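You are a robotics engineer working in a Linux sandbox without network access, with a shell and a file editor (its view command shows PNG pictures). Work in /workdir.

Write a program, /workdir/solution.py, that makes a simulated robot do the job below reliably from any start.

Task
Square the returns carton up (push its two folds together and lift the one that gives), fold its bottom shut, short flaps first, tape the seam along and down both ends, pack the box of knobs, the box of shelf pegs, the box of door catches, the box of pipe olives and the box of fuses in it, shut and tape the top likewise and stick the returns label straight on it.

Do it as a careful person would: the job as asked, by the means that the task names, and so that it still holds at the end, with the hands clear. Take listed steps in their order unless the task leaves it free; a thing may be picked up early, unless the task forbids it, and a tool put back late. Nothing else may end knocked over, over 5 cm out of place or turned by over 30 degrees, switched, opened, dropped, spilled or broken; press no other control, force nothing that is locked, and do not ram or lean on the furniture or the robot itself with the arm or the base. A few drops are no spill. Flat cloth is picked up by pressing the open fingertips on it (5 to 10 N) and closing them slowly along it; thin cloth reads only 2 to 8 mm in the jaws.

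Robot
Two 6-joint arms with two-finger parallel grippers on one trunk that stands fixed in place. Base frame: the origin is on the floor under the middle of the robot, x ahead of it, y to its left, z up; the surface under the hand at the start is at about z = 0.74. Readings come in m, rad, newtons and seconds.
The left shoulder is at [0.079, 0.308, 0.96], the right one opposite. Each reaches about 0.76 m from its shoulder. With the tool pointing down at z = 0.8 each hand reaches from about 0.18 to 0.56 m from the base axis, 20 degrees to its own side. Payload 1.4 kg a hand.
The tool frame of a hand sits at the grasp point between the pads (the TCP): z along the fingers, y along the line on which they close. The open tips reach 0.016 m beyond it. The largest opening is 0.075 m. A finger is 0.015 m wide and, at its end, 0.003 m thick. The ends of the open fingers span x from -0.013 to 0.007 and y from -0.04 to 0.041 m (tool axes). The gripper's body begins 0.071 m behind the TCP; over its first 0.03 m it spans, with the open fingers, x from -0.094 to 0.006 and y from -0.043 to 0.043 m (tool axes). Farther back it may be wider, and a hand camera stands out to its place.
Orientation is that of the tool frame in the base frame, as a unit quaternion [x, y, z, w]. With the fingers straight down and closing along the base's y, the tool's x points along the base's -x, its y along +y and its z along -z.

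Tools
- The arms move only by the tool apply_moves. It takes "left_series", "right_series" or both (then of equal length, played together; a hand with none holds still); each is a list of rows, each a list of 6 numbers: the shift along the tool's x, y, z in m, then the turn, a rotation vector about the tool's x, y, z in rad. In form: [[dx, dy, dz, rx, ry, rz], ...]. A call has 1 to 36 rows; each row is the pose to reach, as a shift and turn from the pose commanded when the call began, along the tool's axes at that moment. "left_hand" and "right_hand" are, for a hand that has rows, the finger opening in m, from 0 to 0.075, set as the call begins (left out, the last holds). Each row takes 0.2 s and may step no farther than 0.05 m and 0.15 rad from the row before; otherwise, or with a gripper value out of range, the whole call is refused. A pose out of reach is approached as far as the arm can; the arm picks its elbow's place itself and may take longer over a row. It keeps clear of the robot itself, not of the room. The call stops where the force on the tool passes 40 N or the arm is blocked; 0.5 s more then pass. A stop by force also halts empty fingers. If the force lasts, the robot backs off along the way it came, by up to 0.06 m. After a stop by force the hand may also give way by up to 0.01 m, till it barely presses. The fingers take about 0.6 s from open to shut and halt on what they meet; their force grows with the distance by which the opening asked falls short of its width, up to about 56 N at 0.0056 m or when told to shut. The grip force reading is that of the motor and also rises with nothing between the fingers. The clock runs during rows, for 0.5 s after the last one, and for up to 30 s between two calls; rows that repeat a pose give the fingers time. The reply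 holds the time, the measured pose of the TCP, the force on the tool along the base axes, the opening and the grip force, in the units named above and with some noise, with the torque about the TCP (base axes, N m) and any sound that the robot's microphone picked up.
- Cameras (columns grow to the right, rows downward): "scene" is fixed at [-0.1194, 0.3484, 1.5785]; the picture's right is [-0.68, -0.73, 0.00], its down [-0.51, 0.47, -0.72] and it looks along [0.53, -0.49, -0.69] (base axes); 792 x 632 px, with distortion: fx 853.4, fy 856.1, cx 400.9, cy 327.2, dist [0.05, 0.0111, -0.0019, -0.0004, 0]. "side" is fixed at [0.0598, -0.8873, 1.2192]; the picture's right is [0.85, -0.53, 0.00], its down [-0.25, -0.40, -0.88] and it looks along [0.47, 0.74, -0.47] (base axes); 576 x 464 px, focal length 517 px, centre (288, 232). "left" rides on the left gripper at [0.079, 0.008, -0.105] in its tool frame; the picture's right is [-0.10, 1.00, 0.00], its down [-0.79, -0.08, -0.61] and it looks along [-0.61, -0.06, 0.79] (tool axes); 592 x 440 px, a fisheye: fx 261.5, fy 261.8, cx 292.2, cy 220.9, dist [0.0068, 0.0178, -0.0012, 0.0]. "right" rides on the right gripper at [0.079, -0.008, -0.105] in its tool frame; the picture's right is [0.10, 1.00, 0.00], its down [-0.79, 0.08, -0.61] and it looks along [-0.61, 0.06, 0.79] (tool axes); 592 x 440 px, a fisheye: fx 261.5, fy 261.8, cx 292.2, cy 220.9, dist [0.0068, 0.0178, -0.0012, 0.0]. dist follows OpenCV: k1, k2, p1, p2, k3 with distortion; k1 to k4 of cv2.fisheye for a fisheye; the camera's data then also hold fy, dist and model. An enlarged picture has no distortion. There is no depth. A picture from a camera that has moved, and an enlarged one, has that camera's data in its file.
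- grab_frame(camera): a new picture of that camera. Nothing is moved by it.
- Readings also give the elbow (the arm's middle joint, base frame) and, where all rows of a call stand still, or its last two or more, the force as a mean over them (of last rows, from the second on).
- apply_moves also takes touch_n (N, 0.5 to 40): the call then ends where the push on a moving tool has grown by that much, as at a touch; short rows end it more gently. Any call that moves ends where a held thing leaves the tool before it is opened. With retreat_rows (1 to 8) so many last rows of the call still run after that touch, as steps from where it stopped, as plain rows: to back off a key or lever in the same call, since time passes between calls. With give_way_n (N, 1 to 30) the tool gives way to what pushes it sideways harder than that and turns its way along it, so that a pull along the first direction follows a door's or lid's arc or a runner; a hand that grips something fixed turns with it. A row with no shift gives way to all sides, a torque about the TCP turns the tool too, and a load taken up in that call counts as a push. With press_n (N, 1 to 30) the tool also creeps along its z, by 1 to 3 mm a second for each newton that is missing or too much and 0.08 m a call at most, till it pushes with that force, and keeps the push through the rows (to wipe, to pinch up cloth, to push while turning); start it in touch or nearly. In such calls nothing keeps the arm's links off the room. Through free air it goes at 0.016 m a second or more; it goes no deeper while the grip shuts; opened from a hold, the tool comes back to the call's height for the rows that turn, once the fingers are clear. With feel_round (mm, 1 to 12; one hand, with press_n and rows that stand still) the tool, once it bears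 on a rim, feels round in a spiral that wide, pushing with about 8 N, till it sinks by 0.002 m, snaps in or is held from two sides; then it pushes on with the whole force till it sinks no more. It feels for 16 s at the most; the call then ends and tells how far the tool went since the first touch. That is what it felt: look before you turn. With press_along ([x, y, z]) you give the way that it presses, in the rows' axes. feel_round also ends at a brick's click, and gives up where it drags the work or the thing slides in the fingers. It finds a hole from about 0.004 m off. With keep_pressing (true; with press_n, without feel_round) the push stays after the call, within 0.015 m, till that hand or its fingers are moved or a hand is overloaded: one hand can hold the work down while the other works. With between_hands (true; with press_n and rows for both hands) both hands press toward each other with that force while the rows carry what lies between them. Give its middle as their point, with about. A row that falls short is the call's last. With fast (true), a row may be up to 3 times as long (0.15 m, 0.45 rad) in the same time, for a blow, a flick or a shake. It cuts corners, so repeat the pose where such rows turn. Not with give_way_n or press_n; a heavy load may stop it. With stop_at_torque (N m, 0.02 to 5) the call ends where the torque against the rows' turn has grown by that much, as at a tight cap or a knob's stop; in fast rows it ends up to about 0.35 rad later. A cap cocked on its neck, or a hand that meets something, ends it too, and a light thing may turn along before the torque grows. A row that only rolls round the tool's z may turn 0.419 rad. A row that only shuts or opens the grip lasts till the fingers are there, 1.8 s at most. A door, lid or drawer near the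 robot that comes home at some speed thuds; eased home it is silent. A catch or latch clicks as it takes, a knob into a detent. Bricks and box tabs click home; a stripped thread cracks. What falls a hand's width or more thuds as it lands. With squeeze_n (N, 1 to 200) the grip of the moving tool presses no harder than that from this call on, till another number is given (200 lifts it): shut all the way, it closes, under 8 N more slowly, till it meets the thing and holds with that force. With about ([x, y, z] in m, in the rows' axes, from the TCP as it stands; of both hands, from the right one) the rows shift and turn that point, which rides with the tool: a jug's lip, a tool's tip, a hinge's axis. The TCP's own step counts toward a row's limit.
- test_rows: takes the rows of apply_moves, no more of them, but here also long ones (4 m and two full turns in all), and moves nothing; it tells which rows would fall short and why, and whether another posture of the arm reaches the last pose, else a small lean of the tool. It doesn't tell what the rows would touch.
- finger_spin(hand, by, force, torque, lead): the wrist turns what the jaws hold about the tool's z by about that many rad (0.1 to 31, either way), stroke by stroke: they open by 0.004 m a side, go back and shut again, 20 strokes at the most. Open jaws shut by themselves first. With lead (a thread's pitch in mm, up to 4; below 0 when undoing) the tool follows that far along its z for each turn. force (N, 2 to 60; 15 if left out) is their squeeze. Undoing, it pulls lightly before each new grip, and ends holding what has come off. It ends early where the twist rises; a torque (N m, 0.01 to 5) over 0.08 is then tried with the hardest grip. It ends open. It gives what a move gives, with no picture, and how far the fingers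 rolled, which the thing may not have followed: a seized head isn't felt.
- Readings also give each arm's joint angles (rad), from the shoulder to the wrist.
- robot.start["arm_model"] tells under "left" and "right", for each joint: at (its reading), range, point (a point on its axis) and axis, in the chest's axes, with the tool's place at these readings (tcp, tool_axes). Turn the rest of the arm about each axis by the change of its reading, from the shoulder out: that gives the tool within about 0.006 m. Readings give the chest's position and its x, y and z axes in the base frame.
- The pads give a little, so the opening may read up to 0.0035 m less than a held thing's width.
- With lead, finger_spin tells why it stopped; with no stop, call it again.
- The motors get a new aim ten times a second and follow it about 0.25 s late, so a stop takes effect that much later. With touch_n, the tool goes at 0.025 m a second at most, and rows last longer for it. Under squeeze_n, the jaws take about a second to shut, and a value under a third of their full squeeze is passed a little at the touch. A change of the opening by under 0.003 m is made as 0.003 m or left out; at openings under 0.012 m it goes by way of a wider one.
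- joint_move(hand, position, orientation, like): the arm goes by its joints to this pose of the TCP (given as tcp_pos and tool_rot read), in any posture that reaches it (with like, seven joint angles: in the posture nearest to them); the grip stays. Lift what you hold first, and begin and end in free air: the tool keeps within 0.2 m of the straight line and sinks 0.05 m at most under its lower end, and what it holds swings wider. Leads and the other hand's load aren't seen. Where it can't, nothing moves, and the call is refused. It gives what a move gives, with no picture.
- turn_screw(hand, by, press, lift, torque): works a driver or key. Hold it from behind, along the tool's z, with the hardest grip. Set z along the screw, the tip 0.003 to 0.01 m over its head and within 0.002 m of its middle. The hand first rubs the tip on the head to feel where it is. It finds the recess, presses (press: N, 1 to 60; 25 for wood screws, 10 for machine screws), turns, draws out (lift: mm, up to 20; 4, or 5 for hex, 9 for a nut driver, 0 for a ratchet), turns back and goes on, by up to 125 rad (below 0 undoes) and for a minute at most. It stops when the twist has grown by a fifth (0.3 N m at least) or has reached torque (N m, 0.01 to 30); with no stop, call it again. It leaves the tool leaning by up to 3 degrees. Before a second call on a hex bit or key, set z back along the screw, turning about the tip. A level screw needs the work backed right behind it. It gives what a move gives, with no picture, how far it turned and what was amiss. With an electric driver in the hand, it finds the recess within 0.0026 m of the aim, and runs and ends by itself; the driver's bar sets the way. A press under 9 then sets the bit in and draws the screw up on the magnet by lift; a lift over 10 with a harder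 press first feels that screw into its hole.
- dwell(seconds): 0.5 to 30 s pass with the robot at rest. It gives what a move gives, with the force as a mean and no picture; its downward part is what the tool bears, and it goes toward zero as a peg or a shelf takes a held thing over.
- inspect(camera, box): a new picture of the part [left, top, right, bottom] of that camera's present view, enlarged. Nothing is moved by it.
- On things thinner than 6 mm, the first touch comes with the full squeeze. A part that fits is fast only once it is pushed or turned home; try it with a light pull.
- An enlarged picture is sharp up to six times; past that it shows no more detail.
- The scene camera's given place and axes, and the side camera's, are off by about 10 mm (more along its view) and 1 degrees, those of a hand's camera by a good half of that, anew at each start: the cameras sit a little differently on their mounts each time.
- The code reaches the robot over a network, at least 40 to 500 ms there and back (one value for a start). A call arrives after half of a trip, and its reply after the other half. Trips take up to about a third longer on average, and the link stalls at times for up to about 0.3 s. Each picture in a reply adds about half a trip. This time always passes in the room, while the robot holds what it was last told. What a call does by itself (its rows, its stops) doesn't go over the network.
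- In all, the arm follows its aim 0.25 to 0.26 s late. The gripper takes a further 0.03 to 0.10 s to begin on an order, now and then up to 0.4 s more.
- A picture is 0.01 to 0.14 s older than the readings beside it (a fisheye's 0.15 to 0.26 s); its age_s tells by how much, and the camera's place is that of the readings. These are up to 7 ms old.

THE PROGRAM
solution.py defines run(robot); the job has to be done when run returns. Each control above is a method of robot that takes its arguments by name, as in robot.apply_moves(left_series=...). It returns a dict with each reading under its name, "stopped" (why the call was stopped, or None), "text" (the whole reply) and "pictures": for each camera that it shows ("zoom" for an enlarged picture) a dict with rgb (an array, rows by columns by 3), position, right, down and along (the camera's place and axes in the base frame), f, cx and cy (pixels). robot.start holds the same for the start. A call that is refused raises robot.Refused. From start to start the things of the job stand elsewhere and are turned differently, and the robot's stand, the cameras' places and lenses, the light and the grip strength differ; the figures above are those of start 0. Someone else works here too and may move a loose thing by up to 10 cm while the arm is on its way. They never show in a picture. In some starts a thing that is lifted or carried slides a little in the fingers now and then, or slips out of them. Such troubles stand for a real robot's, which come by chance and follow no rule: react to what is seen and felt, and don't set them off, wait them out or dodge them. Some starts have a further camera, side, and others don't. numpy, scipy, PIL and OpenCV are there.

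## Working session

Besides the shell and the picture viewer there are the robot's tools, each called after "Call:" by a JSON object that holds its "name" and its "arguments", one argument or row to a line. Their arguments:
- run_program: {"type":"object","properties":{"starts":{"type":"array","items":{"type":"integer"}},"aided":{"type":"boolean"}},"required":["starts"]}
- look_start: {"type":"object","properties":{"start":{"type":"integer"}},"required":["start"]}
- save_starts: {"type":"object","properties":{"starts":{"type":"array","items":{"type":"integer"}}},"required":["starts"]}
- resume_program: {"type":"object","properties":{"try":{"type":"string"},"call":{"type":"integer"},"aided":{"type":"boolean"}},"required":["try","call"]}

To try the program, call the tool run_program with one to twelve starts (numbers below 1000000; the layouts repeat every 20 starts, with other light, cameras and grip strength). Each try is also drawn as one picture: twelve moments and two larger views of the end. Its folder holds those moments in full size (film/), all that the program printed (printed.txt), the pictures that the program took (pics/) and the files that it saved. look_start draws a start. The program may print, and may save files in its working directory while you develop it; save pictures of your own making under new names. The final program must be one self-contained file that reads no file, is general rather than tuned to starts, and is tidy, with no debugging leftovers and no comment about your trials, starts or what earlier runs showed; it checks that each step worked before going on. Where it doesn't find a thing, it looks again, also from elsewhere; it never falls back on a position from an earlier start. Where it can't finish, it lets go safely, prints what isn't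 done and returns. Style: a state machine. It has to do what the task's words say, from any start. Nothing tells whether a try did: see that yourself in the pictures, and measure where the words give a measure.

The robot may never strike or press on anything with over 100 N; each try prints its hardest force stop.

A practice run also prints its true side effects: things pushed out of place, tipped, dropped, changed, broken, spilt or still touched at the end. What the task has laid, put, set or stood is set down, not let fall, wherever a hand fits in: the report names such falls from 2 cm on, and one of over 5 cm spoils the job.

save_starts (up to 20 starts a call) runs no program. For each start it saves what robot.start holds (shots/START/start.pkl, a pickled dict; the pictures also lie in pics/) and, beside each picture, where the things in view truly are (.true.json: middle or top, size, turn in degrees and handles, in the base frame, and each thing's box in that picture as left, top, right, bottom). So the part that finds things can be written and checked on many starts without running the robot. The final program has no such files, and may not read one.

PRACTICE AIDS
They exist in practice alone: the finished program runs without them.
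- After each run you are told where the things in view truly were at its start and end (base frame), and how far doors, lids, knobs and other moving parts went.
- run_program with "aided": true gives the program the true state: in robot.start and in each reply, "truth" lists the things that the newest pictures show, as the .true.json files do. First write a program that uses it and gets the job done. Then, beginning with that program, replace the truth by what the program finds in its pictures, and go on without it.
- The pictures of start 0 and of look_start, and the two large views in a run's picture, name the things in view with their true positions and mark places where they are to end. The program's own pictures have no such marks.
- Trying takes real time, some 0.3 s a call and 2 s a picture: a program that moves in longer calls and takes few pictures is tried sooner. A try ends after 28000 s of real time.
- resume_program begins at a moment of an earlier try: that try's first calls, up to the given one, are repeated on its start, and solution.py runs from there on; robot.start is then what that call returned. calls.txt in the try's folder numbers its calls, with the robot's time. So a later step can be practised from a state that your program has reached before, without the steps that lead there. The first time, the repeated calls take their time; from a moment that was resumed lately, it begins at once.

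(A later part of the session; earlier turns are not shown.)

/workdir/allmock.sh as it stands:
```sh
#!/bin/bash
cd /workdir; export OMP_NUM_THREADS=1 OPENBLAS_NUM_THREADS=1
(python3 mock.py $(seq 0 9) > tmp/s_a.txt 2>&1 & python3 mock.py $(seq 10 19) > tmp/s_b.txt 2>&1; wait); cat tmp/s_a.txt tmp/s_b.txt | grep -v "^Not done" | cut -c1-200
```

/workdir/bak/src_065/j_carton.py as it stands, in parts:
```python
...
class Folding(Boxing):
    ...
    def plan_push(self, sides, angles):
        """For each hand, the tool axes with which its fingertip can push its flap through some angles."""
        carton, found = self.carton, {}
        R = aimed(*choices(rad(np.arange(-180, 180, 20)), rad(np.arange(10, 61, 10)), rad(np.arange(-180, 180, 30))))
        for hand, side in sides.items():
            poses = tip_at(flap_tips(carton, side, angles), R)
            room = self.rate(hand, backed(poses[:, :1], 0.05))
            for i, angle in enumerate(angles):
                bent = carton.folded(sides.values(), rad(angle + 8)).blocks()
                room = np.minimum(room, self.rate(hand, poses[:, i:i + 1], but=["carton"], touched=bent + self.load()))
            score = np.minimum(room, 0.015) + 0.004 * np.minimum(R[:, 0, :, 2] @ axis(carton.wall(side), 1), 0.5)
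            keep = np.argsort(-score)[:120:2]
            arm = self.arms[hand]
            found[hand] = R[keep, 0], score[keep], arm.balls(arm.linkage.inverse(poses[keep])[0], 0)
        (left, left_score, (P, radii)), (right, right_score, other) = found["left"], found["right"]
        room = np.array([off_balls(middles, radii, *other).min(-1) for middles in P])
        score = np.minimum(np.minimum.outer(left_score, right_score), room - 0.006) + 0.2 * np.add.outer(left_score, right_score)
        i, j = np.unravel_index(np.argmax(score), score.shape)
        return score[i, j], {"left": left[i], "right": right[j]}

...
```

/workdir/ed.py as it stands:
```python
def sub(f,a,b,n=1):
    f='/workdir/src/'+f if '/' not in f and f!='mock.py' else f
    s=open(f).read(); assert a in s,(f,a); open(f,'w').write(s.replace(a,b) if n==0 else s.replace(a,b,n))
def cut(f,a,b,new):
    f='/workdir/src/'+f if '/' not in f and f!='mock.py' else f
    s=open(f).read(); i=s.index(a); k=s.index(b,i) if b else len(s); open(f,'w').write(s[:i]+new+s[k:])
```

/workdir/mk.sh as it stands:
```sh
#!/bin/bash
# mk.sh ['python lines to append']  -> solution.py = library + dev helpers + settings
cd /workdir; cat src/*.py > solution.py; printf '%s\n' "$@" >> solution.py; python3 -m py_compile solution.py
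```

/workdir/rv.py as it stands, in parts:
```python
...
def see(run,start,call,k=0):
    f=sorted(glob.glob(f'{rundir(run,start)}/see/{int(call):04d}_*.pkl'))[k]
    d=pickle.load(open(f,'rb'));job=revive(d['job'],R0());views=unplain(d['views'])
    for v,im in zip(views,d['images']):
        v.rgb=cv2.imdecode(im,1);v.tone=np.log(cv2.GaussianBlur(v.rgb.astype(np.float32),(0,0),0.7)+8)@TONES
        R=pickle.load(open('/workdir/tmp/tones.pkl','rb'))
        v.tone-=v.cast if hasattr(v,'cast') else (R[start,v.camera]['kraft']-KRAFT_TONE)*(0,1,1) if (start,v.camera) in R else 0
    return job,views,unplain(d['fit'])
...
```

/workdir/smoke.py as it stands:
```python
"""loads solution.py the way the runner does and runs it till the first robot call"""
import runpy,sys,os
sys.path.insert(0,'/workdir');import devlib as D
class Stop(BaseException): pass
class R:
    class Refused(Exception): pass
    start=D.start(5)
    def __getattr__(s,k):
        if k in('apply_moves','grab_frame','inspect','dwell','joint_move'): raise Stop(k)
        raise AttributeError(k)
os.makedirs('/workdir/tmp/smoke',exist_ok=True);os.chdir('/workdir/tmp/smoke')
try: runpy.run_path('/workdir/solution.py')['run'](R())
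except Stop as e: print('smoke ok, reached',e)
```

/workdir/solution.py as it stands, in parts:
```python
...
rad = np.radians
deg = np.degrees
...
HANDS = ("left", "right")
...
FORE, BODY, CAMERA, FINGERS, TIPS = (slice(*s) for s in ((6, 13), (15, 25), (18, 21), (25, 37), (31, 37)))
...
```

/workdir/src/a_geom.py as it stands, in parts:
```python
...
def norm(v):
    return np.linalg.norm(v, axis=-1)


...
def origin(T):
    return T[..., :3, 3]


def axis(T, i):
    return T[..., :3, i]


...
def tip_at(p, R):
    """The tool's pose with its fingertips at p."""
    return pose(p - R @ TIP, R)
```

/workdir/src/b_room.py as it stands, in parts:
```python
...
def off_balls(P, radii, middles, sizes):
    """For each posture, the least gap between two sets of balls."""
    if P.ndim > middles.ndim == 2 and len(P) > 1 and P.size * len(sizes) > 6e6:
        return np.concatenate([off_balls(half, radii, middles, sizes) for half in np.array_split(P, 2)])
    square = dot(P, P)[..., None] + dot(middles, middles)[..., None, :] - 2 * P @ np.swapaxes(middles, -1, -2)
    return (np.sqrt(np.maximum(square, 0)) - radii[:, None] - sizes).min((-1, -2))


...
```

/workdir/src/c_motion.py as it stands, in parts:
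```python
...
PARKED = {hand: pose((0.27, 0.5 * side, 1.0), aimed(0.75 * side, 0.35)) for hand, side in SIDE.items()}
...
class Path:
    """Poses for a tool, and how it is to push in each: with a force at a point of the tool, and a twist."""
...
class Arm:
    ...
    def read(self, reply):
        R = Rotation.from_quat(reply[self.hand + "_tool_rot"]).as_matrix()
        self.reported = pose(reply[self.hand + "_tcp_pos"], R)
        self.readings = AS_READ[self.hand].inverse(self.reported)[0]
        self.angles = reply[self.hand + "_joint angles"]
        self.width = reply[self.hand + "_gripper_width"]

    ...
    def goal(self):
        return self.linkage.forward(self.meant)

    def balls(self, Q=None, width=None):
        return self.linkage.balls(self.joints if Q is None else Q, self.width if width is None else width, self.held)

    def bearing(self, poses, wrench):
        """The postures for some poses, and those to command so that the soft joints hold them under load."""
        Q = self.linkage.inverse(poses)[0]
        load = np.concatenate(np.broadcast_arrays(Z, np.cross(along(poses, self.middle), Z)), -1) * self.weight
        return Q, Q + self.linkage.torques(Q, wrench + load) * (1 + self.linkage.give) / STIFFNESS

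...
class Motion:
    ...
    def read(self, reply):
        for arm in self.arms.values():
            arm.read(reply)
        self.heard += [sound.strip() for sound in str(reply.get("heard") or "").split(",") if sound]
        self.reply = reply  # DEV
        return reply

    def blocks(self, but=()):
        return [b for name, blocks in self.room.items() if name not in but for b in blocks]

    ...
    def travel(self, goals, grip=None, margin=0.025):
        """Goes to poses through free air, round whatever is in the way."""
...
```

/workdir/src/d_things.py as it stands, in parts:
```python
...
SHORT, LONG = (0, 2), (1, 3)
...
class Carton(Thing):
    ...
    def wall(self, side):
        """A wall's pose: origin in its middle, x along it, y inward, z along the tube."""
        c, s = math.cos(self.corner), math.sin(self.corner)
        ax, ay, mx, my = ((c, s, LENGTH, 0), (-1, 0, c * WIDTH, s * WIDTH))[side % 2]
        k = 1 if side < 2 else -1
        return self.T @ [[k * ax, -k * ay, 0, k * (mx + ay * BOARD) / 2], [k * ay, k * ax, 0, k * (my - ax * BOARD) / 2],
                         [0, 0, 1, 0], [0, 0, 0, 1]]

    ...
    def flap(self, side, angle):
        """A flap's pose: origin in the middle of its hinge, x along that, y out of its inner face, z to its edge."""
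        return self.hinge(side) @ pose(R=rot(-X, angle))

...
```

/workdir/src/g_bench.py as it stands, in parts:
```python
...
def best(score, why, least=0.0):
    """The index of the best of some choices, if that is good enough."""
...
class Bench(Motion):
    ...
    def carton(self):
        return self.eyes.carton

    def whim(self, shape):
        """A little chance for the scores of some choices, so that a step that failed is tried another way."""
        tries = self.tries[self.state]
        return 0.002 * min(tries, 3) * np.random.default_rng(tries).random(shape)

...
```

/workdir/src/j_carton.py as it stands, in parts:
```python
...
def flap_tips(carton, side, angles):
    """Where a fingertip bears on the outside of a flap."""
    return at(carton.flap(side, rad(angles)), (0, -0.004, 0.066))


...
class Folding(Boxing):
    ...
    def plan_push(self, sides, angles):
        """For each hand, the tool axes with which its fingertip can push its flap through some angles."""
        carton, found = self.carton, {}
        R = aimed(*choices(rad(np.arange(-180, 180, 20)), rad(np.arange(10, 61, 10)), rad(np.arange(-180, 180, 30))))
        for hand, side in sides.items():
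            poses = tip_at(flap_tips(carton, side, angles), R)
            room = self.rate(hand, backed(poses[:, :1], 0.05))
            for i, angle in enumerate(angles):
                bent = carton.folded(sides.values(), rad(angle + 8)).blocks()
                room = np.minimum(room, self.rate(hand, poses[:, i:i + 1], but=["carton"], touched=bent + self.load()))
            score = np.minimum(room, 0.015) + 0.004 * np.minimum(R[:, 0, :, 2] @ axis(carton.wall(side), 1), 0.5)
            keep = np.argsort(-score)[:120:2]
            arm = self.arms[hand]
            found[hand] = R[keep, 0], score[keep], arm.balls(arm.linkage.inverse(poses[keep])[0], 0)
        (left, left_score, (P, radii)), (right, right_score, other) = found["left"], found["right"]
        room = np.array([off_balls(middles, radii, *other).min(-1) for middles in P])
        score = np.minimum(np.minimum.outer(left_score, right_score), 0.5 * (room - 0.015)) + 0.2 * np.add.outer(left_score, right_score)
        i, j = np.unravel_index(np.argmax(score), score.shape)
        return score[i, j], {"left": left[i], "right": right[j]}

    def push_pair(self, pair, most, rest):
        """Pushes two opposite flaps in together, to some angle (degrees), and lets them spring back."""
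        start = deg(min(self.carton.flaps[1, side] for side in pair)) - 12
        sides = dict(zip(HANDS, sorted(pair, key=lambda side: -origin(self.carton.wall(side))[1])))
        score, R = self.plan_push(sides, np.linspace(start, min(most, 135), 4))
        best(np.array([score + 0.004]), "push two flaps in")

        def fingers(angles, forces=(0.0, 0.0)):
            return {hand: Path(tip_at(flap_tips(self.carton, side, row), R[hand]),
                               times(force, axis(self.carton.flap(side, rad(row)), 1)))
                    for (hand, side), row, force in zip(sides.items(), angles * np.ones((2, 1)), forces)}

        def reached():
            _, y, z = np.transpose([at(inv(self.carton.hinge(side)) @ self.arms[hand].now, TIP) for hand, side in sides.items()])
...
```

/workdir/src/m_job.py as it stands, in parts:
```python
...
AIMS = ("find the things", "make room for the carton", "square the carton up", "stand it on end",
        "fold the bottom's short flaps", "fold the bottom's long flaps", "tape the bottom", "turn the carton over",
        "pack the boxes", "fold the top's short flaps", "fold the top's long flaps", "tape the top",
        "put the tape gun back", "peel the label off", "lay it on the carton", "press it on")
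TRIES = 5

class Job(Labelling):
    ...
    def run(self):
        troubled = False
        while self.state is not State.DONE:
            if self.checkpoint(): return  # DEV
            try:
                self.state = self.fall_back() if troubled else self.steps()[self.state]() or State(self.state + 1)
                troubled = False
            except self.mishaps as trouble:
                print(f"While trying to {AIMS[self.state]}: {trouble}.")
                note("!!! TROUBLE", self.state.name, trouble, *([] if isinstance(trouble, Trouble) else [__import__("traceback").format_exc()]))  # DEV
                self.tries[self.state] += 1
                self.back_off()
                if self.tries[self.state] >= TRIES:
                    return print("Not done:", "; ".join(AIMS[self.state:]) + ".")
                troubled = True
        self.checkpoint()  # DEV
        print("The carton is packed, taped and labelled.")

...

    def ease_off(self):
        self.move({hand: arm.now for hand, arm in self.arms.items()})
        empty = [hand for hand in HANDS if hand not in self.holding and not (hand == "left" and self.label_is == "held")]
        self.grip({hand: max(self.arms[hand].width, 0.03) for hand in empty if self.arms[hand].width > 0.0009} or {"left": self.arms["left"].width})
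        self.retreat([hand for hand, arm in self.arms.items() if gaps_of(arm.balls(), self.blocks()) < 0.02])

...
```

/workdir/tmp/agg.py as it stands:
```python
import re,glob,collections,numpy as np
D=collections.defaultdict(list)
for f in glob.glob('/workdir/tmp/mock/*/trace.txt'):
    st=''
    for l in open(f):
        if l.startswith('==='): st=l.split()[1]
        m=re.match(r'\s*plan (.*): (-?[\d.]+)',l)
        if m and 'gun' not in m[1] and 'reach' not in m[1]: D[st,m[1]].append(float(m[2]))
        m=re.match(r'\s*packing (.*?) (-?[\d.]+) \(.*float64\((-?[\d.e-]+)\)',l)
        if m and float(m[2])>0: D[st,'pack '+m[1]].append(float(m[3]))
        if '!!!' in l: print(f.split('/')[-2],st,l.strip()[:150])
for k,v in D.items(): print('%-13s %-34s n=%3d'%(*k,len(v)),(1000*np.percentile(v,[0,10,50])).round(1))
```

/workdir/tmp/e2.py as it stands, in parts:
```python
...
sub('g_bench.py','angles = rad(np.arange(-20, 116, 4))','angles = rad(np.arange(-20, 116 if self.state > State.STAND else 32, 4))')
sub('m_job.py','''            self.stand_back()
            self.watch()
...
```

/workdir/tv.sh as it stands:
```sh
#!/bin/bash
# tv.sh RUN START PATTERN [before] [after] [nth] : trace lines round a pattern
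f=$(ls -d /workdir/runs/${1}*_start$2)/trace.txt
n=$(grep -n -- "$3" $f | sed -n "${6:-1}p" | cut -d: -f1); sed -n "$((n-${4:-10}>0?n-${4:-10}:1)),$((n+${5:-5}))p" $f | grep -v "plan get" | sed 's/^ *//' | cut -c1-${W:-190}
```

```bash
cd /workdir && S='s/share \([0-9.]*\).* p \[\(.*\)\] wall.*yaw \(.*\) up/\1 [\2] yaw \3/'; echo 219;  W=190 ./tv.sh 065 219 "TROUBLE TOP_TAPE" 9 4 | sed "$S"; echo 181; W=240 ./tv.sh 065 181 "TROUBLE BOTTOM_TAPE" 6 2 1| sed "$S";  W=240 ./tv.sh 065 181 "TROUBLE BOTTOM_TAPE" 6 2 2| sed "$S"; echo 212; W=190 ./tv.sh 065 212 "TROUBLE TURN" 6 12 | sed "$S"; W=190 ./tv.sh 065 212 "TROUBLE TOP_TAPE" 6 14 | sed "$S"
```

```text
219
[645] t=1075.0 l p=[411,-94,932] e=[-2,-2,2] a=0 F=[-2,2,-2] w=74
see watch [648] sc+si+le 0.94 [ 0.463 -0.152  0.792] yaw -50.8 1.00 corner 90 flaps [87, 51, 88, 49] TRUE [0.529, -0.097, 0
[649] t=1078.1 l p=[412,-94,926] e=[-1,-3,1] a=0 F=[2,-2,2] w=74
[650] t=1079.4 l p=[411,-92,922] e=[-2,-1,-3] a=0 F=[1,0,2] w=74
[651] t=1080.7 l p=[415,-90,923] e=[1,1,-1] a=0 F=[-2,1,-1] w=74
[652] t=1084.8 l p=[412,-88,864] e=[-1,3,5] a=1 F=[-3,2,22] w=74
see watch [655] sc+si+le 0.90 [ 0.463 -0.152  0.793] yaw -50.9 1.00 corner 90 flaps [90, 89, 90, 89] TRUE [0.529, -0.097, 0
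hold aside 0.0006
[656] t=1088.9 l p=[417,-91,867] e=[3,1,9] a=1 F=[-2,2,3] w=29 | stopped: stopped in row 4 (left hand): the arm was blocked (hand on something outside); the commanded pose is now the measure
!!! TROUBLE TOP_TAPE stopped in row 4 (left hand): the arm was blocked (hand on something outside)
[659] t=1092.6 l p=[414,-90,874] e=[1,-1,9] a=1 F=[1,-1,3] w=29 r p=[607,-349,921] e=[-5,1,-9] a=1 F=[-3,1,-5] w=22/53
[660] t=1094.1 l p=[414,-90,874] e=[1,-1,9] a=1 F=[2,-1,3] w=29
[661] t=1095.8 l p=[414,-89,921] e=[0,1,-4] a=1 F=[3,-2,0] w=29 r p=[579,-384,948] e=[0,-2,-4] a=1 F=[2,-1,-4] w=22/53
[662] t=1097.9 r p=[579,-384,948] e=[0,-2,-4] a=1 F=[2,-2,-4] w=22/53
181
[354] t=485.4 r p=[322,71,1087] e=[6,-4,2] a=1 F=[0,-3,2] w=22/60 | heard: rip
roller [-112.    1.   63.] 7 False
[355] t=486.8 r p=[323,68,1088] e=[3,1,2] a=1 F=[0,3,-3] w=22/60
[356] t=488.8 r p=[283,113,1063] e=[3,1,3] a=2 F=[0,-3,-5] w=22/60
[357] t=491.0 l p=[469,4,988] e=[0,0,-2] a=0 F=[-1,-1,-1] w=0
[358] t=492.0 l p=[469,-6,986] e=[1,6,15] a=5 F=[-3,0,-1] w=0 | left hand out of reach, approached as far as the arm can: row 2 (row 2: the arm would meet the other arm; short by 0.011 m and 0.07 rad)
!!! TROUBLE BOTTOM_TAPE left hand out of reach, approached as far as the arm can
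[361] t=494.5 l p=[470,-6,985] e=[0,1,0] a=0 F=[-1,1,1] w=0 r p=[281,116,1053] e=[0,0,-2] a=0 F=[-1,0,-3] w=22/60
[362] t=495.7 l p=[470,-6,985] e=[0,1,0] a=0 F=[0,0,0] w=0
[388] t=536.0 r p=[472,-665,764] e=[0,1,-3] a=0 q=0.73/0.71 F=[0,2,-1] w=54
[389] t=537.4 r p=[471,-667,764] e=[-1,0,-3] a=0 q=0.73/0.71 F=[-2,3,1] w=22/60
[390] t=538.6 r p=[463,-670,807] e=[0,1,-9] a=1 q=0.69/0.65 F=[-1,2,-5] w=22/60
taping [100] [30] 0.017 | 0.022 [-0.07 -0.  ] [ 0.5  -0.   -0.87] | 0.016 [-0.08   0.064] [ 0.67 -0.61 -0.43] | 0.004 [-0.07   0.048] [ 0.69 -0.63 -0.35]
plan tape the carton where it stands: 0.0101 (1 of 1)
[391] t=541.6 r p=[511,-645,893] e=[0,0,0] a=0 q=0.76/0.81 F=[1,-2,1] w=0 | stopped: stopped in row 5 (right hand): the held thing left the tool; the commanded pose is now the measured one
!!! TROUBLE BOTTOM_TAPE stopped in row 5 (right hand): the held thing left the tool
[394] t=544.0 l p=[372,159,1057] e=[0,0,0] a=0 F=[1,1,2] w=0 r p=[530,-628,922] e=[7,2,17] a=4 q=0.73/0.75 F=[-1,1,-1] w=0
[395] t=545.2 l p=[371,159,1057] e=[0,0,0] a=0 F=[0,0,-1] w=0
212
[414] t=544.3 l p=[395,-37,929] e=[21,-28,95] a=18 F=[1,1,10] w=0 r p=[570,-276,840] e=[1,-1,6] a=1 F=[2,0,0] w=0
[415] t=549.4 l p=[337,9,920] e=[0,0,0] a=0 F=[2,-1,0] w=0 r p=[415,-283,1016] e=[0,0,0] a=0 F=[3,-2,1] w=0
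[416] t=551.0 l p=[320,27,919] e=[3,-1,5] a=1 F=[1,-1,0] w=0 r p=[379,-294,1000] e=[-1,-1,-1] a=0 F=[1,0,0] w=0
see watch [420] sc+si+le+ri 0.32 [ 0.456 -0.126  0.794] yaw -52.0 1.00 corner 92 flaps [5, 1, 1, 5] TRUE [0.474, -0.03
see seek [422] sc+si+le+ri 0.39 [ 0.448 -0.047  0.832] yaw -29.6 -0.00 corner 98 flaps [1, -1, 4, 7] TRUE [0.474, -0.0
see unfold [422] sc+si+le+ri 0.41 [ 0.449 -0.045  0.833] yaw -29.3 -0.00 corner 99 flaps [0, 13, -7, 7] TRUE [0.474, -
!!! TROUBLE TURN the carton isn't seen
[423] t=576.9 l p=[319,27,920] e=[0,1,1] a=0 F=[1,-1,0] w=0 r p=[377,-295,998] e=[-2,-1,-2] a=0 F=[2,0,-1] w=0
[424] t=578.0 l p=[319,27,920] e=[0,1,1] a=0 F=[2,-2,0] w=0
[425] t=579.2 l p=[302,54,968] e=[0,0,-1] a=0 F=[0,0,-2] w=0
=== TURN call 425 t=579.2 real 1501
[426] t=581.1 l p=[304,135,953] e=[0,0,0] a=0 F=[1,0,0] w=0 r p=[363,-241,988] e=[-1,-1,-1] a=1 F=[0,-1,0] w=0
see watch [430] sc+si+le+ri 0.43 [ 0.443 -0.057  0.836] yaw -36.1 -0.01 corner 102 flaps [-13, 8, 5, 0] TRUE [0.496, -
see seek [432] sc+si+le+ri 0.90 [ 0.443 -0.101  0.793] yaw -37.3 1.00 corner 92 flaps [1, 6, 0, -1] TRUE [0.496, -0.02
=== TURN call 432 t=581.1 real 1515
=== PACK call 432 t=581.1 real 1515
pinch centre 1 right 0.0207 [0.    0.    0.074] [-0.17  0.   -0.98]
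pinch centre 3 right 0.021 [0.    0.    0.074] [ 0.  0. -1.]
plan draw the carton into place: 0.0210 (2 of 2)
[769] t=1013.7 l p=[402,-94,864] e=[-3,0,5] a=1 F=[-3,1,22] w=74
see watch [772] sc+si+le 0.93 [ 0.453 -0.154  0.793] yaw -51.0 1.00 corner 92 flaps [90, 89, 90, 89] TRUE [0.523, -0.095, 0
hold aside 0.0029
[773] t=1015.8 l p=[405,-94,863] e=[-1,0,4] a=1 F=[0,0,19] w=42/4
see gauge [777] sc+si+le+ri share 0.24 m 0.24 n 75 0.24 p [ 0.61  -0.348  0.909] yaw 140.7
roller in hand off by [-0.7  0.   7.6]
!!! TROUBLE TOP_TAPE the gun has slipped in the hand
[778] t=1018.1 l p=[406,-94,872] e=[1,0,8] a=1 F=[0,0,3] w=32 r p=[615,-346,958] e=[-1,1,-2] a=0 F=[0,0,-4] w=22/59
[779] t=1019.3 l p=[406,-94,872] e=[1,0,9] a=1 F=[0,0,4] w=32
[780] t=1020.5 l p=[406,-94,925] e=[1,1,2] a=0 q=0.85/0.85 F=[-4,5,-1] w=32
[781] t=1022.2 r p=[615,-345,957] e=[-1,1,-2] a=0 F=[1,0,-3] w=22/59
[782] t=1026.9 r p=[490,-634,868] e=[0,0,0] a=0 F=[-2,5,-4] w=22/59
[783] t=1028.7 r p=[420,-698,819] e=[-3,-3,3] a=1 F=[0,2,-4] w=22/59
[784] t=1029.9 r p=[430,-693,776] e=[-2,-1,1] a=1 F=[0,0,-3] w=22/59
[785] t=1030.9 r p=[431,-694,768] e=[0,-2,4] a=1 F=[0,2,-3] w=22/60
[786] t=1032.1 r p=[431,-692,763] e=[-1,0,-1] a=0 F=[-1,0,0] w=50
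[787] t=1033.7 r p=[418,-695,832] e=[-1,2,-4] a=1 F=[-1,1,-2] w=50
see confirm tape gun [790] sc+si+ri share 0.87 m 0.85 n 115 0.87 p [ 0.475 -0.666  0.768] yaw 20.1 TRUE [0.478, -0.661, 0.769] 19.0 0
=== TOP_TAPE call 790 t=1033.7 real 2733
[791] t=1037.5 l p=[287,-14,1054] e=[1,-1,-1] a=0 F=[2,-2,2] w=32 r p=[446,-256,942] e=[-2,0,-4] a=0 F=[2,-1,2] w=50
see watch [795] sc+si+le+ri 0.98 [ 0.453 -0.153  0.793] yaw -50.9 1.00 corner 92 flaps [87, 53, 88, 52] TRUE [0.523, -
```

```bash
cd /workdir && (SEED=1 timeout 560 ./allmock.sh > tmp/allmock.txt 2>&1; ./py tmp/agg.py | tail -40)
```

```text
SQUARE        square the carton                  n= 20 [ 5.7 18.6 22.3]
```

```bash
cd /workdir && cat tmp/allmock.txt | tail -8; tail -12 tmp/mock/5/trace.txt | cut -c1-200; cat mock.py | cut -c1-240
```

```text
  File "/workdir/mock.py", line 80, in main
    try: j.run()
         ~~~~~^^
  File "<string>", line 3267, in run
  File "<string>", line 2406, in square
TypeError: Mock.watch() got an unexpected keyword argument 'sure'

   mem 441
=== SURVEY t=0 calls 1 pics 0 cpu 0
errors left [12.7  2.2  3.   0.7]
errors right [-6.7 -0.8 -1.9 -3.2]
=== CLEAR t=45 calls 1 pics 18 cpu 0
site [ 0.425 -0.15   0.74 ] -50.0 0.0
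site [ 0.46  -0.155  0.74 ] -52.0 0.0
  shuttle pipe olives by right lean 44 skew 0 to [ 0.635 -0.38   0.756] 30.0
  shuttle fuses by left lean 37 skew 24 to [0.355 0.26  0.754] -90.0
=== SQUARE t=94 calls 27 pics 30 cpu 4
  plan square the carton: 0.0234 (281 of 288)
  squaring 0.02 [0.014] [15] [0.1] [0.1] [0.] 0.02 0.023
  span 0.4218 0.392
"""Planning dry run with fake vision: python3 mock.py START... (uses src/)"""
import sys,os,glob,time,traceback
sys.path.insert(0,'/workdir')
import devlib as D
exec(''.join(open(f).read() for f in sorted(glob.glob('/workdir/src/*.py'))))
LEFT=[.33,.23,.31,.33,.28,.32,.27,.39,.29,.37,.32,.42,.22,.37,.28,.32,.32,.40,.33,.32]
class Refused(Exception): pass
class Robot:
    Refused=Refused
    def __init__(s,i): s.start=D.start(i);s._n=1;s.t=0;s.pics=0
    def test_rows(s,**k): return {}
    def dwell(s,seconds): s.t+=seconds
    def apply_moves(s,**k):
        n=max(len(k.get(h+'_series',[])) for h in HANDS);assert 0<n<=36;s._n+=1;s.t+=0.2*n+0.8
        for h in HANDS:
            if h+'_hand' in k:
                w=k[h+'_hand'];assert 0<=w<=0.075;s.job.arms[h].width=w if w>0 else s.job.between
        return {'stopped':None,'time_s':s.t}
class Mock(Job):
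    between=0.0004
    def read(s,r):
        s.reply=r
        for a in s.arms.values():
            a.readings=(a.meant+a.linkage.give*a.sent)/(1+a.linkage.give)
            spare=np.minimum(a.meant-JOINT_LOW,JOINT_HIGH-a.meant).min()
            if spare<0.0: note('!!! limit',a.hand,a.meant.round(2))
        s.heard+=['snap','rip']
        return r
    def move(s,paths,*a,**k):
        for h,p in paths.items():
            P=p.poses if isinstance(p,Path) else np.reshape(p,(-1,4,4));m=s.arms[h].linkage.inverse(P)[1].min()
            if m<0.0: note('!!! REACH',h,round(m,2),traceback.extract_stack()[-2].name,traceback.extract_stack()[-2].lineno)
        return Job.move(s,paths,*a,**k)
    def trace(s,*a): pass
    def show(s,*a): pass
    def checkpoint(s):
        note(f'=== {s.state.name} t={s.robot.t:.0f} calls {s.robot._n} pics {s.robot.pics} cpu {time.time()-s.t0:.0f}');return s.state.name in STOP
    def survey(s):
        T=D.truth(s.i);c=T['returns carton'];R=rot(Z,rad(c['yaw']))@rot(X,SHUT)
        s.eyes.expect(Carton(pose(vec(*c['centre'][:2],0.7436)+R@heading(FLAT)*0.085,R),FLAT),np.zeros(15))
        g=GUNS[s.i];front=g['table'][0][0];left=LEFT[s.i]
        s.table=(front,0.9),(left-1.18,left)
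        s.room['card']=g['card'] or [block(lying(front+0.45,-0.38,TABLE,0)@pose(R=rot(Y,rad(12)))@pose((0.1,0,0.16)),0.2,0.46,0.36)]
        for n in BOXES:
            t=T['box of '+n];s.enter(n,Box(n).placed(lying(*t['centre'],rad(t['yaw']))))
        t=T['returns label'];s.enter(LABEL,Label().placed(lying(*t['centre'],rad(t['yaw']+90))))
        s.enter(GUN,Gun().placed(g['gun']));s.robot.t+=45;s.robot.pics+=18
        rng=np.random.default_rng(s.i+int(os.environ.get('SEED',0))*100)
        for h in HANDS:
            C=arm_covariance(h)
            if 'SEED' in os.environ: E=pickle.load(open('/workdir/tmp/errors.pkl','rb'));s.eyes.errors[SPAN[h]]=rng.multivariate_normal(E.mean(0),1.7*np.cov(E.T));note('errors',h,(s.eyes.errors[SPAN[h]][[0,8,9,10]]*(1000,57,57,57)).round(1)
            else: s.eyes.errors[SPAN[h]]+=C[0]/C[0,0]*float(os.environ.get('SHIFT',0))
        s.eyes.correct_arms()
    def watch(s,hands=HANDS,shapes=None): s.robot.pics+=3
    def confirm(s,n,h): s.robot.pics+=3;return True
    def grasp(s,hand,name,grip,*a,**k):
        s.between=np.abs(axis(grip,1))@(2*s.things[name].bounds()[0][1]);Job.grasp(s,hand,name,grip,*a,**k);s.between=0.0004
    def pinch(s,h): s.between=0.003;Job.pinch(s,h);s.between=0.0004
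    def check_packed(s,n): s.look_inside.__func__ and s.face('right',corners(s.things[n].placed(s.carton.T@s.packed[n]).blocks())[1::2],Z,0.97);s.robot.pics+=1
    def hanging(s): pass
    def gauge_gun(s): s.robot.pics+=3
    def check_tape(s):
        for h,p,n in(('right',vec(0,0,LID),Z),('right',vec(END,0,0.03),X),('left',vec(-END,0,0.03),-X)): s.face(h,at(s.carton.T,p)[None],along(s.carton.T,n),0.7)
        return True
    def check_label(s,side): pass
    def gauge_label(s):
        s.face("right", at(s.label_place(s.label_plan[1]), vec((-0.03, 0.01, 0.05), 0, 0.06)), Z, 0.92);s.arms['left'].let_go()
        e=origin(s.arms['right'].goal@HAND_CAMERA)-origin(s.label_place(s.label_plan[1]));note('  label eye',norm(e).round(2),unit(e)[2].round(2));return pose()
    def back_off(s):
        tb=traceback.extract_tb(sys.exc_info()[2]);print(' > '.join(f.name for f in tb[1:]));pickle.dump(plain(s),open('fail.pkl','wb'))
        s.tries[s.state]=99
GUNS=pickle.load(open('/workdir/tmp/guns.pkl','rb'))
TRIES=4
def main():
    global STOP
    STOP=os.environ.get('STOP','').split()
    for i in map(int,sys.argv[1:]):
        os.makedirs(f'/workdir/tmp/mock/{i}',exist_ok=True);os.chdir(f'/workdir/tmp/mock/{i}');os.system('rm -f trace.txt')
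        r=Robot(i);j=Mock(r);r.job=j;j.i=i;j.t0=time.time();print(i,end=' ')
        try: j.run()
        except Exception: print(traceback.format_exc()[-600:])
        import resource;print('   mem',resource.getrusage(0).ru_maxrss//1000) if i%10==9 else 0;sys.stdout.flush()

def plot(j,extra=(),S=520):
    im=np.full((int(.75*S),int(1.0*S),3),255,np.uint8)
    def px(P): return np.stack([(0.45-P[...,1])*S,(0.85-P[...,0])*S],-1).round().astype(np.int32)
    def poly(b,c,fill=False):
        h=cv2.convexHull(px(corners([b])))
        cv2.fillConvexPoly(im,h,c) if fill else cv2.polylines(im,[h],True,c,1,cv2.LINE_AA)
    (f,_),(r,l)=j.table;poly(block(pose(((f+.9)/2,(r+l)/2,0)),.9-f,l-r,1),(225,240,250),True)
    for h in HANDS: cv2.circle(im,tuple(px(SHOULDER[h]).tolist()),int(.48*S),(170,170,170),1)
    col={'knobs':(160,0,130),'shelf pegs':(0,150,0),'door catches':(0,120,255),'pipe olives':(220,80,0),'fuses':(0,200,220)}
    for n,B in j.room.items():
        if n in FIXTURES: continue
        for b in B: poly(b,col.get(n,(80,80,80)),n in col)
    for b,c in extra: poly(b,c)
    cv2.putText(im,str(j.i),(5,20),0,.7,(0,0,0),2);return im
if __name__=='__main__': main()
```

```bash
cd /workdir && sed -i 's/def watch(s,hands=HANDS,shapes=None)/def watch(s,hands=HANDS,sure=None)/' mock.py && cat src/l_label.py && (SEED=1 timeout 560 ./allmock.sh > tmp/allmock.txt 2>&1; ./py tmp/agg.py | tail -40; cat tmp/allmock.txt | grep -v "packed, taped" | head -20)
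```

```text
# ----------------------------------------------------------------------------
# The label. The left hand carries it by its free end, the right fingertip presses it on.
# ----------------------------------------------------------------------------
CARRIED, LAID = rad(-5), rad(15)


def label_grip(pitch, skew, face, droop=0.0):
    """The tool in the label's frame with the jaws above and below its free end, the whole tipped by droop."""
    R = rot(Y, droop) @ rot(Z, skew) @ axes(vec(np.cos(pitch), 0, -np.sin(pitch)), y=times(face, Z))
    return tip_at(LABEL_BITE, R)


class Labelling(Taping):
    def label_place(self, side):
        return self.carton.T @ pose(vec(0, 0.044 * side, LID + 0.001))

    def plan_label(self):
        """The left hand's grip on the label, the long flap that it goes on, and the right hand's tool axes."""
        pitch, skew, face, side = choices(rad([12, 16, 20, 25]), rad(np.arange(-30, 31, 10)), (1, -1), (1, -1))
        taking = self.things[LABEL].T @ label_grip(pitch, skew, face)
        laying = raised(self.label_place(side) @ label_grip(pitch, skew, face, vec(CARRIED, LAID)), vec(0.08, 0.006))
        room = np.minimum(self.rate("left", chained(backed(taking, 0.045), taking, raised(taking, 0.1)), 0.03, [LABEL],
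                                    touched=self.room[LABEL][1:]),
                          self.rate("left", chained(laying, backed(laying[:, 1:], 0.05)), 0.012, ["carton"], touched=self.carton.blocks()))
        cost = 0.01 * np.abs(pitch - rad(15)) + 0.012 * np.abs(skew)
        k = best(np.where(room > -0.002, np.minimum(room, 0.008) - cost[:, 0] + 0.1 + self.whim(len(cost)), -1), "carry the label")
        yaw, lean, roll = choices(rad(np.arange(-60, 140, 20)), rad(np.arange(10, 51, 10)), rad(np.arange(-180, 180, 30)))
        dabs = tip_at(at(self.label_place(side[k, 0]), vec((0.036, 0.036, -0.04), 0, (0, 0.04, 0))), aimed(yaw, lean, roll))
        room = np.minimum(*(self.rate("right", poses, 0, ["carton"], touched=self.carton.blocks(), other=other) for poses, other in (
            (dabs[:, :2], self.swept("left", laying[k, 1:], 0.012)), (dabs[:, 2:], None))))
        i = best(np.minimum(room, 0.012) - 0.006 * lean[:, 0] + 0.008, "press the label on")
        note("  label", deg(pitch[k]), deg(skew[k]), face[k], side[k], deg(yaw[i]), deg(lean[i]), deg(roll[i]))  # DEV
        return (pitch[k, 0], skew[k, 0], face[k, 0]), side[k, 0], dabs[i, 0, :3, :3]

    def peel_label(self):
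        def taking():
            return self.things[LABEL].T @ label_grip(*self.label_plan[0])

        self.enter(LABEL, self.things[LABEL])
        self.watch()
        self.label_plan = self.plan_label()
        self.approach("left", chained(backed(taking(), 0.05), taking()), 0.03, margin=0.015)
        if not self.confirm(LABEL, "left"):
            raise Moved("the label's feeder has moved")
        label, T = self.things[LABEL], taking()
        self.move({"left": shifted(T, -0.03 * axis(label.T, 0))})
        self.settle("left")
        self.move({"left": T}, speed=0.05)
        self.settle("left")
        self.grip({"left": 0}, squeeze_n=30)
        self.label_is = "held"
        self.room[LABEL] = self.room[LABEL][1:]
        self.move({"left": shifted(T, along(label.T, vec((-0.005, -0.015, -0.03, -0.04), 0, (0.02, 0.045, 0.08, 0.12))))}, speed=0.05)

    def gauge_label(self):
        """Looks at the label in the hand, over the carton. Gives the shift and turn that make up for how it lies there."""
        style, side, _ = self.label_plan
        self.face("right", at(self.label_place(side), vec((-0.03, 0.01, 0.05), 0, 0.06)), Z, 0.92)
        self.arms["left"].let_go()
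        self.confirm_carton()
        meant = self.arms["left"].now @ inv(label_grip(*style, CARRIED))
        label = HeldLabel(meant @ pose(LABEL_BITE, rot(Y, style[0] + CARRIED)) @ pose(-LABEL_BITE))
        sigma = np.append(doubt(0.005, 0.08, 0.003, 0.1), (0.15, 0.15))
        fit = self.eyes.refine(label, [view for view in self.views_seen if view.camera != "left"], sigma, self.screens(), starts=(60, 8, 1))
        self.show("gauge label", self.views_seen, fit)  # DEV
        if fit.share > 0.5:
            slip = level(inv(fit.thing.flattened()) @ level(meant, 0), 0)
            note("  label in hand", origin(slip).round(4), deg(yaw_of(axis(slip, 0))).round(1), deg(fit.thing.bends).round())  # DEV
            return slip
        feeder = self.things[LABEL]
        if self.eyes.refine(feeder, self.views(corners(feeder.blocks()), ()), doubt(0.004, 0.06)).share > 0.6:
            self.label_is = "fed"
            raise Trouble("the label has stayed on its feeder")
        return pose()

    def lay_label(self):
        """Lowers the label till its far end sticks, holds that down and lets the near end go."""
        def laying(height, droop):
            return raised(self.label_place(side) @ slip @ label_grip(*style, droop), height)

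        (style, side, R), slip = self.label_plan, pose()
        self.arms["left"].take(0.0, NOWHERE, np.array([(*at(inv(label_grip(*style)), (x, 0, -0.015)), 0.04) for x in (-0.01, 0.03)]))
        self.approach("left", chained(laying(0.08, CARRIED), laying(0.006, LAID)), margin=0.015)
        slip = self.gauge_label()
        place = self.label_place(side)
        self.move({"left": laying(0.06, CARRIED)})
        self.settle("left", within=0.001)
        self.move({"left": laying(vec(0.04, 0.022, 0.006), vec(CARRIED, rad(3), LAID))}, speed=0.04)
        far = tip_at(at(place, (0.036, 0, 0)), R)
        self.travel({"right": raised(far, 0.04)}, {"right": 0}, margin=0.012)
        self.move({"right": Path(chained(far, far), times(vec(0, 6), -Z))}, speed=0.06)
        self.label_is = "laid"
        self.grip({"left": 0.012})
        away = -axis(place, 0)
        self.move({"left": shifted(laying(0.012, rad(10)), 0.045 * away)}, speed=0.03)
        self.move({"left": shifted(laying(0.08, rad(5)), 0.08 * away), "right": chained(far, raised(far, 0.015))})

    def press_label(self):
        """Presses the right fingertip on the rest of the label, without wiping."""
        _, side, R = self.label_plan
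        dabs = tip_at(at(self.label_place(side), vec((0, -0.04), 0, 0)), R)
        self.approach("right", raised(dabs, 0.015), 0, margin=0.01)
        for T in dabs:
            self.move({"right": Path(chained(raised(T, 0.015), T, T, T, raised(T, 0.015)), times(vec(0, 0, 6, 0, 0), -Z))}, speed=0.07)
        self.move({"right": raised(dabs[-1], 0.06)})
        self.stand_back()
        self.check_label(side)

    def check_label(self, side):
        self.eyes.loosen(carton_doubt(0.004, 0.03))
        self.watch()
        fit = self.eyes.refine(Label().placed(self.label_place(side)), self.views_seen, doubt(0.01, 0.15), starts=(40, 4, 1))
        self.show("label", self.views_seen, fit)  # DEV
        off = inv(self.label_place(side)) @ fit.thing.T
        note("  label off", origin(off).round(3), deg(yaw_of(axis(off, 0))).round(1))  # DEV
        if fit.share < 0.4:
            raise Trouble("the label isn't seen on the carton")
        if abs(yaw_of(axis(off, 0))) > rad(10):
            print("The label lies askew.")
SQUARE        square the carton                  n= 20 [ 5.7 18.6 22.3]
STAND         stand the carton up                n= 20 [12.3 16.7 24.4]
BOTTOM_SHORT  fold a flap                        n= 40 [13.4 13.8 18.8]
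BOTTOM_SHORT  push two flaps in                  n= 20 [2.6 6.2 8.5]
BOTTOM_LONG   fold a flap                        n= 40 [15.2 15.2 15.4]
BOTTOM_LONG   push two flaps in                  n= 20 [19.5 20.7 21.5]
BOTTOM_TAPE   tape the carton where it stands    n= 20 [15.  18.3 21.5]
TURN          turn the carton over               n= 20 [ 5.2 11.8 12.1]
PACK          pack knobs                         n= 20 [2.  2.1 2.3]
PACK          pack shelf pegs                    n= 20 [-3.1 -3.  -2.6]
PACK          pack door catches                  n= 20 [2.8 4.9 5.2]
PACK          pack pipe olives                   n= 20 [3.9 4.4 6.7]
PACK          pack fuses                         n= 20 [3.  4.2 5.6]
TOP_SHORT     fold a flap                        n= 40 [18.8 18.8 19.3]
TOP_SHORT     push two flaps in                  n= 20 [ 4.9  7.9 10.1]
TOP_LONG      fold a flap                        n= 40 [ 5.7  6.5 11.1]
TOP_LONG      push two flaps in                  n= 20 [22.2 22.3 22.6]
TOP_TAPE      tape the carton where it stands    n= 20 [ 8.1  9.6 19.9]
PEEL          carry the label                    n= 20 [ 95.7 101.7 106. ]
PEEL          press the label on                 n= 20 [19. 19. 19.]
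BOTTOM_TAPE   draw the carton into place         n=  1 [14.9 14.9 14.9]
   mem 487
   mem 502
```

```bash
cd /workdir && sed -n '/^# .*ball/,/^class Linkage/p' src/a_geom.py | head -50; grep -n "BODY\b\|FINGERS\|CAMERA =" src/a_geom.py; sed -n '/def balls/,/def torques/p' src/a_geom.py; sed -n '/^def off_balls/,/^def route/p' src/b_room.py
```

```text
199:HAND_CAMERA = pose((0.079, 0, -0.105), axes(vec(-0.61, 0, 0.79), x=Y))
209:FORE, BODY, CAMERA, FINGERS, TIPS = (slice(*s) for s in ((6, 13), (15, 25), (18, 21), (25, 37), (31, 37)))
    def balls(self, Q, width, held=NO_BALLS):
        """Middles and radii of the balls that stand for the arm and for what it holds."""
        points, turns, T = self.chain(Q)
        shoulder, elbow, wrist, centre = np.moveaxis(points[..., 1:5, :], -2, 0)
        across, under = turns[..., 1, :], turns[..., 4, :]
        line = unit(wrist - elbow)
        forearm = pose(elbow, columns(line, across, np.cross(line, across)) @ rot(Y, FOREARM_BEND))
        fingers = FINGER_BALLS + (0, width / 2, 0, 0)
        fingers[1::2, 1] *= -1
        tool = np.vstack([HAND_BALLS, fingers, held])
        middles = [np.stack([shoulder + (elbow - shoulder) * s for s in np.linspace(0, 1, 6)], -2),
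                   all_at(forearm, FOREARM_BALLS[:, :3]),
                   np.stack([centre - 0.062 * under, 0.35 * wrist + 0.65 * centre - 0.015 * under], -2), all_at(T, tool[:, :3])]
        return np.concatenate(middles, -2), np.concatenate([[0.042] * 5, [0.047], FOREARM_BALLS[:, 3], [0.038, 0.04], tool[:, 3]])


AS_READ = {hand: Linkage(hand) for hand in HANDS}


def tip_at(p, R):
    """The tool's pose with its fingertips at p."""
    return pose(p - R @ TIP, R)
def off_balls(P, radii, middles, sizes):
    """For each posture, the least gap between two sets of balls."""
    if P.ndim > middles.ndim == 2 and len(P) > 1 and P.size * len(sizes) > 6e6:
        return np.concatenate([off_balls(half, radii, middles, sizes) for half in np.array_split(P, 2)])
    square = dot(P, P)[..., None] + dot(middles, middles)[..., None, :] - 2 * P @ np.swapaxes(middles, -1, -2)
    return (np.sqrt(np.maximum(square, 0)) - radii[:, None] - sizes).min((-1, -2))


def gaps_of(balls, solid, touched=(), gripped=(), other=None):
    """The least gap of an arm in each posture, to itself, to blocks and to other balls. The fingertips and
    what they hold may meet the blocks that are touched, the whole fingers those that are gripped."""
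    P, radii = balls
    first = FORE.start - 3
    least = off_balls(P[..., BODY.start:, :], radii[BODY.start:], P[..., :4, :], radii[:4])
    for blocks, last in ((solid, None), (touched, TIPS.start), (gripped, FINGERS.start)):
        if len(blocks):
            least = np.minimum(least, (off_blocks(P[..., first:last, :], blocks) - radii[first:last]).min(-1))
    if len(radii) > FINGERS.stop:
        held, arm = slice(FINGERS.stop, None), slice(FORE.stop)
        least = np.minimum(least, off_balls(P[..., held, :], radii[held], P[..., arm, :], radii[arm]))
    if other is not None:
        least = np.minimum(least, off_balls(P, radii, *other))
    return least


def joint_line(a, b, step=0.04):
    return np.linspace(a, b, 2 + int(np.abs(b - a).max() / step))


def joint_distance(a, b):
    return norm((a - b) * (1, 1, 0.8, 0.5, 0.4, 0.25))


def route(start, goal, gaps, margin):
```

```bash
cd /workdir && cat > tmp/v2.py <<'E'
from rv import *
job,views,fit=see('065',206,206)
job.eyes.carton=fit; job.room['carton']=fit.blocks()
# re-create the plan of run 065
import types
src=open('bak/src_065/j_carton.py').read()
pair=SHORT; start=deg(min(fit.flaps[1,s] for s in pair))-12
sides=dict(zip(HANDS, sorted(pair, key=lambda side: -origin(fit.wall(side))[1])))
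R={h:job.arms[h].goal[:3,:3] for h in HANDS}
for a in (start,40,60,80,100,135):
  for F in (0,8):
    B={}
    for h,s in sides.items():
        p=Path(tip_at(flap_tips(fit,s,np.array([a])),R[h]),F*axis(fit.flap(s,rad(np.array([a]))),1))
        Q,L=job.arms[h].bearing(p.poses,p.wrench); B[h]=job.arms[h].balls(L[0],0)
    (P,r),(M,s)=B['left'],B['right']
    D=norm(P[:,None]-M[None])-r[:,None]-s[None]
    i,j=np.unravel_index(D.argmin(),D.shape)
    print(round(a),F,D.min().round(3),i,j,'arm-any',D[:15].min().round(3),D[:,:15].min().round(3),'body-body',D[15:25,15:25].min().round(3))
print({h:axis(job.arms[h].goal,2).round(2) for h in HANDS})
E
./py tmp/v2.py
```

```text
4 0 0.082 26 18 arm-any 0.101 0.101 body-body 0.089
4 8 0.029 27 18 arm-any 0.083 0.083 body-body 0.049
40 0 0.025 25 18 arm-any 0.048 0.048 body-body 0.034
40 8 0.009 25 18 arm-any 0.028 0.028 body-body 0.012
60 0 0.016 25 18 arm-any 0.025 0.025 body-body 0.022
60 8 0.009 22 18 arm-any 0.019 0.019 body-body 0.009
80 0 0.014 13 12 arm-any 0.014 0.014 body-body 0.022
80 8 0.002 22 18 arm-any 0.023 0.023 body-body 0.002
100 0 0.012 13 12 arm-any 0.012 0.012 body-body 0.022
100 8 -0.002 22 18 arm-any 0.027 0.032 body-body -0.002
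135 0 0.017 25 18 arm-any 0.036 0.036 body-body 0.025
135 8 0.046 22 18 arm-any 0.069 0.071 body-body 0.046
{'left': array([ 0.6 , -0.22, -0.77]), 'right': array([ 0.38, -0.32, -0.87])}
```

```bash
cd /workdir && cat > tmp/e3.py <<'E'
from ed import *
sub('j_carton.py','''        room = np.array([off_balls(middles, radii, *other).min(-1) for middles in P])
''','''        wide = radii + 0.018 * (np.arange(len(radii)) < BODY.start)
        room = np.array([np.minimum(off_balls(own, wide, others, radii), off_balls(own, radii, others, wide)).min(-1) for own in P])
''')
sub('j_carton.py','(right, right_score, other) = found','(right, right_score, (others, _)) = found')
sub('j_carton.py','0.5 * (room - 0.015)) + 0.2','room - 0.006) + 0.2')
sub('j_carton.py','''axis(carton.wall(side), 1), 0.5)
            keep = np.argsort(-score)[:120:2]''','''axis(carton.wall(side), 1), 0.5) + self.whim(len(R))
            keep = np.argsort(-score)[:200:2]''')
sub('j_carton.py','best(np.array([score + 0.004]), "push two flaps in")','best(np.array([score + 0.008]), "push two flaps in")')
sub('m_job.py','''                    return print("Not done:", "; ".join(AIMS[self.state:]) + ".")
''','''                    return self.give_up()
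''')
sub('m_job.py','''    def ease_off(self):''','''    def give_up(self):
        with contextlib.suppress(*self.mishaps):
            self.travel(PARKED)
        print("Not done:", "; ".join(AIMS[self.state:]) + ".")

    def ease_off(self):''')
sub('m_job.py','TRIES = 5','TRIES = 6')
E
./py tmp/e3.py; sed -i 's/^    def hanging(s): pass/    def hanging(s): pass\n    def give_up(s): print("gave up")/' mock.py; (SEED=2 timeout 570 ./allmock.sh > tmp/allmock.txt 2>&1; ./py tmp/agg.py | tail -40; cat tmp/allmock.txt | grep -v "packed, taped" | head -20); grep -c shuttle tmp/mock/*/trace.txt | cut -d: -f2 | xargs; grep -l sweep tmp/mock/*/trace.txt
```

```text
SQUARE        square the carton                  n= 20 [ 5.7 17.4 22.5]
STAND         stand the carton up                n= 20 [11.1 16.7 24.7]
BOTTOM_SHORT  fold a flap                        n= 40 [13.4 14.8 18.8]
BOTTOM_SHORT  push two flaps in                  n= 20 [ 6.2  9.3 18.5]
BOTTOM_LONG   fold a flap                        n= 40 [15.2 15.2 15.4]
BOTTOM_LONG   push two flaps in                  n= 20 [31.5 31.5 31.5]
BOTTOM_TAPE   tape the carton where it stands    n= 20 [13.5 18.2 20.4]
TURN          turn the carton over               n= 20 [ 6.8 11.7 12.1]
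PACK          pack knobs                         n= 20 [2.  2.  2.2]
PACK          pack shelf pegs                    n= 20 [-3.3 -3.1 -2.8]
PACK          pack door catches                  n= 20 [2.8 4.7 5.2]
PACK          pack pipe olives                   n= 20 [4.5 4.5 6.4]
PACK          pack fuses                         n= 20 [3.9 4.8 6.1]
TOP_SHORT     fold a flap                        n= 40 [18.8 18.8 19.3]
TOP_SHORT     push two flaps in                  n= 20 [10.5 12.  15.2]
TOP_LONG      fold a flap                        n= 40 [ 6.5  6.5 11. ]
TOP_LONG      push two flaps in                  n= 20 [31.4 31.4 31.8]
TOP_TAPE      tape the carton where it stands    n= 20 [10.7 13.3 17.1]
PEEL          carry the label                    n= 20 [ 95.7 101.2 106. ]
PEEL          press the label on                 n= 20 [19. 19. 19.]
BOTTOM_TAPE   draw the carton into place         n=  1 [14.9 14.9 14.9]
   mem 502
   mem 487
6 8 4 5 8 5 8 4 4 6 8 5 4 5 6 4 6 5 4 5 0
```

```bash
cd /workdir && cp -r src bak/src_066 && ./mk.sh "TRIES=5" && ./py smoke.py 2>&1 | tail -3
```

```text
smoke ok, reached grab_frame
```

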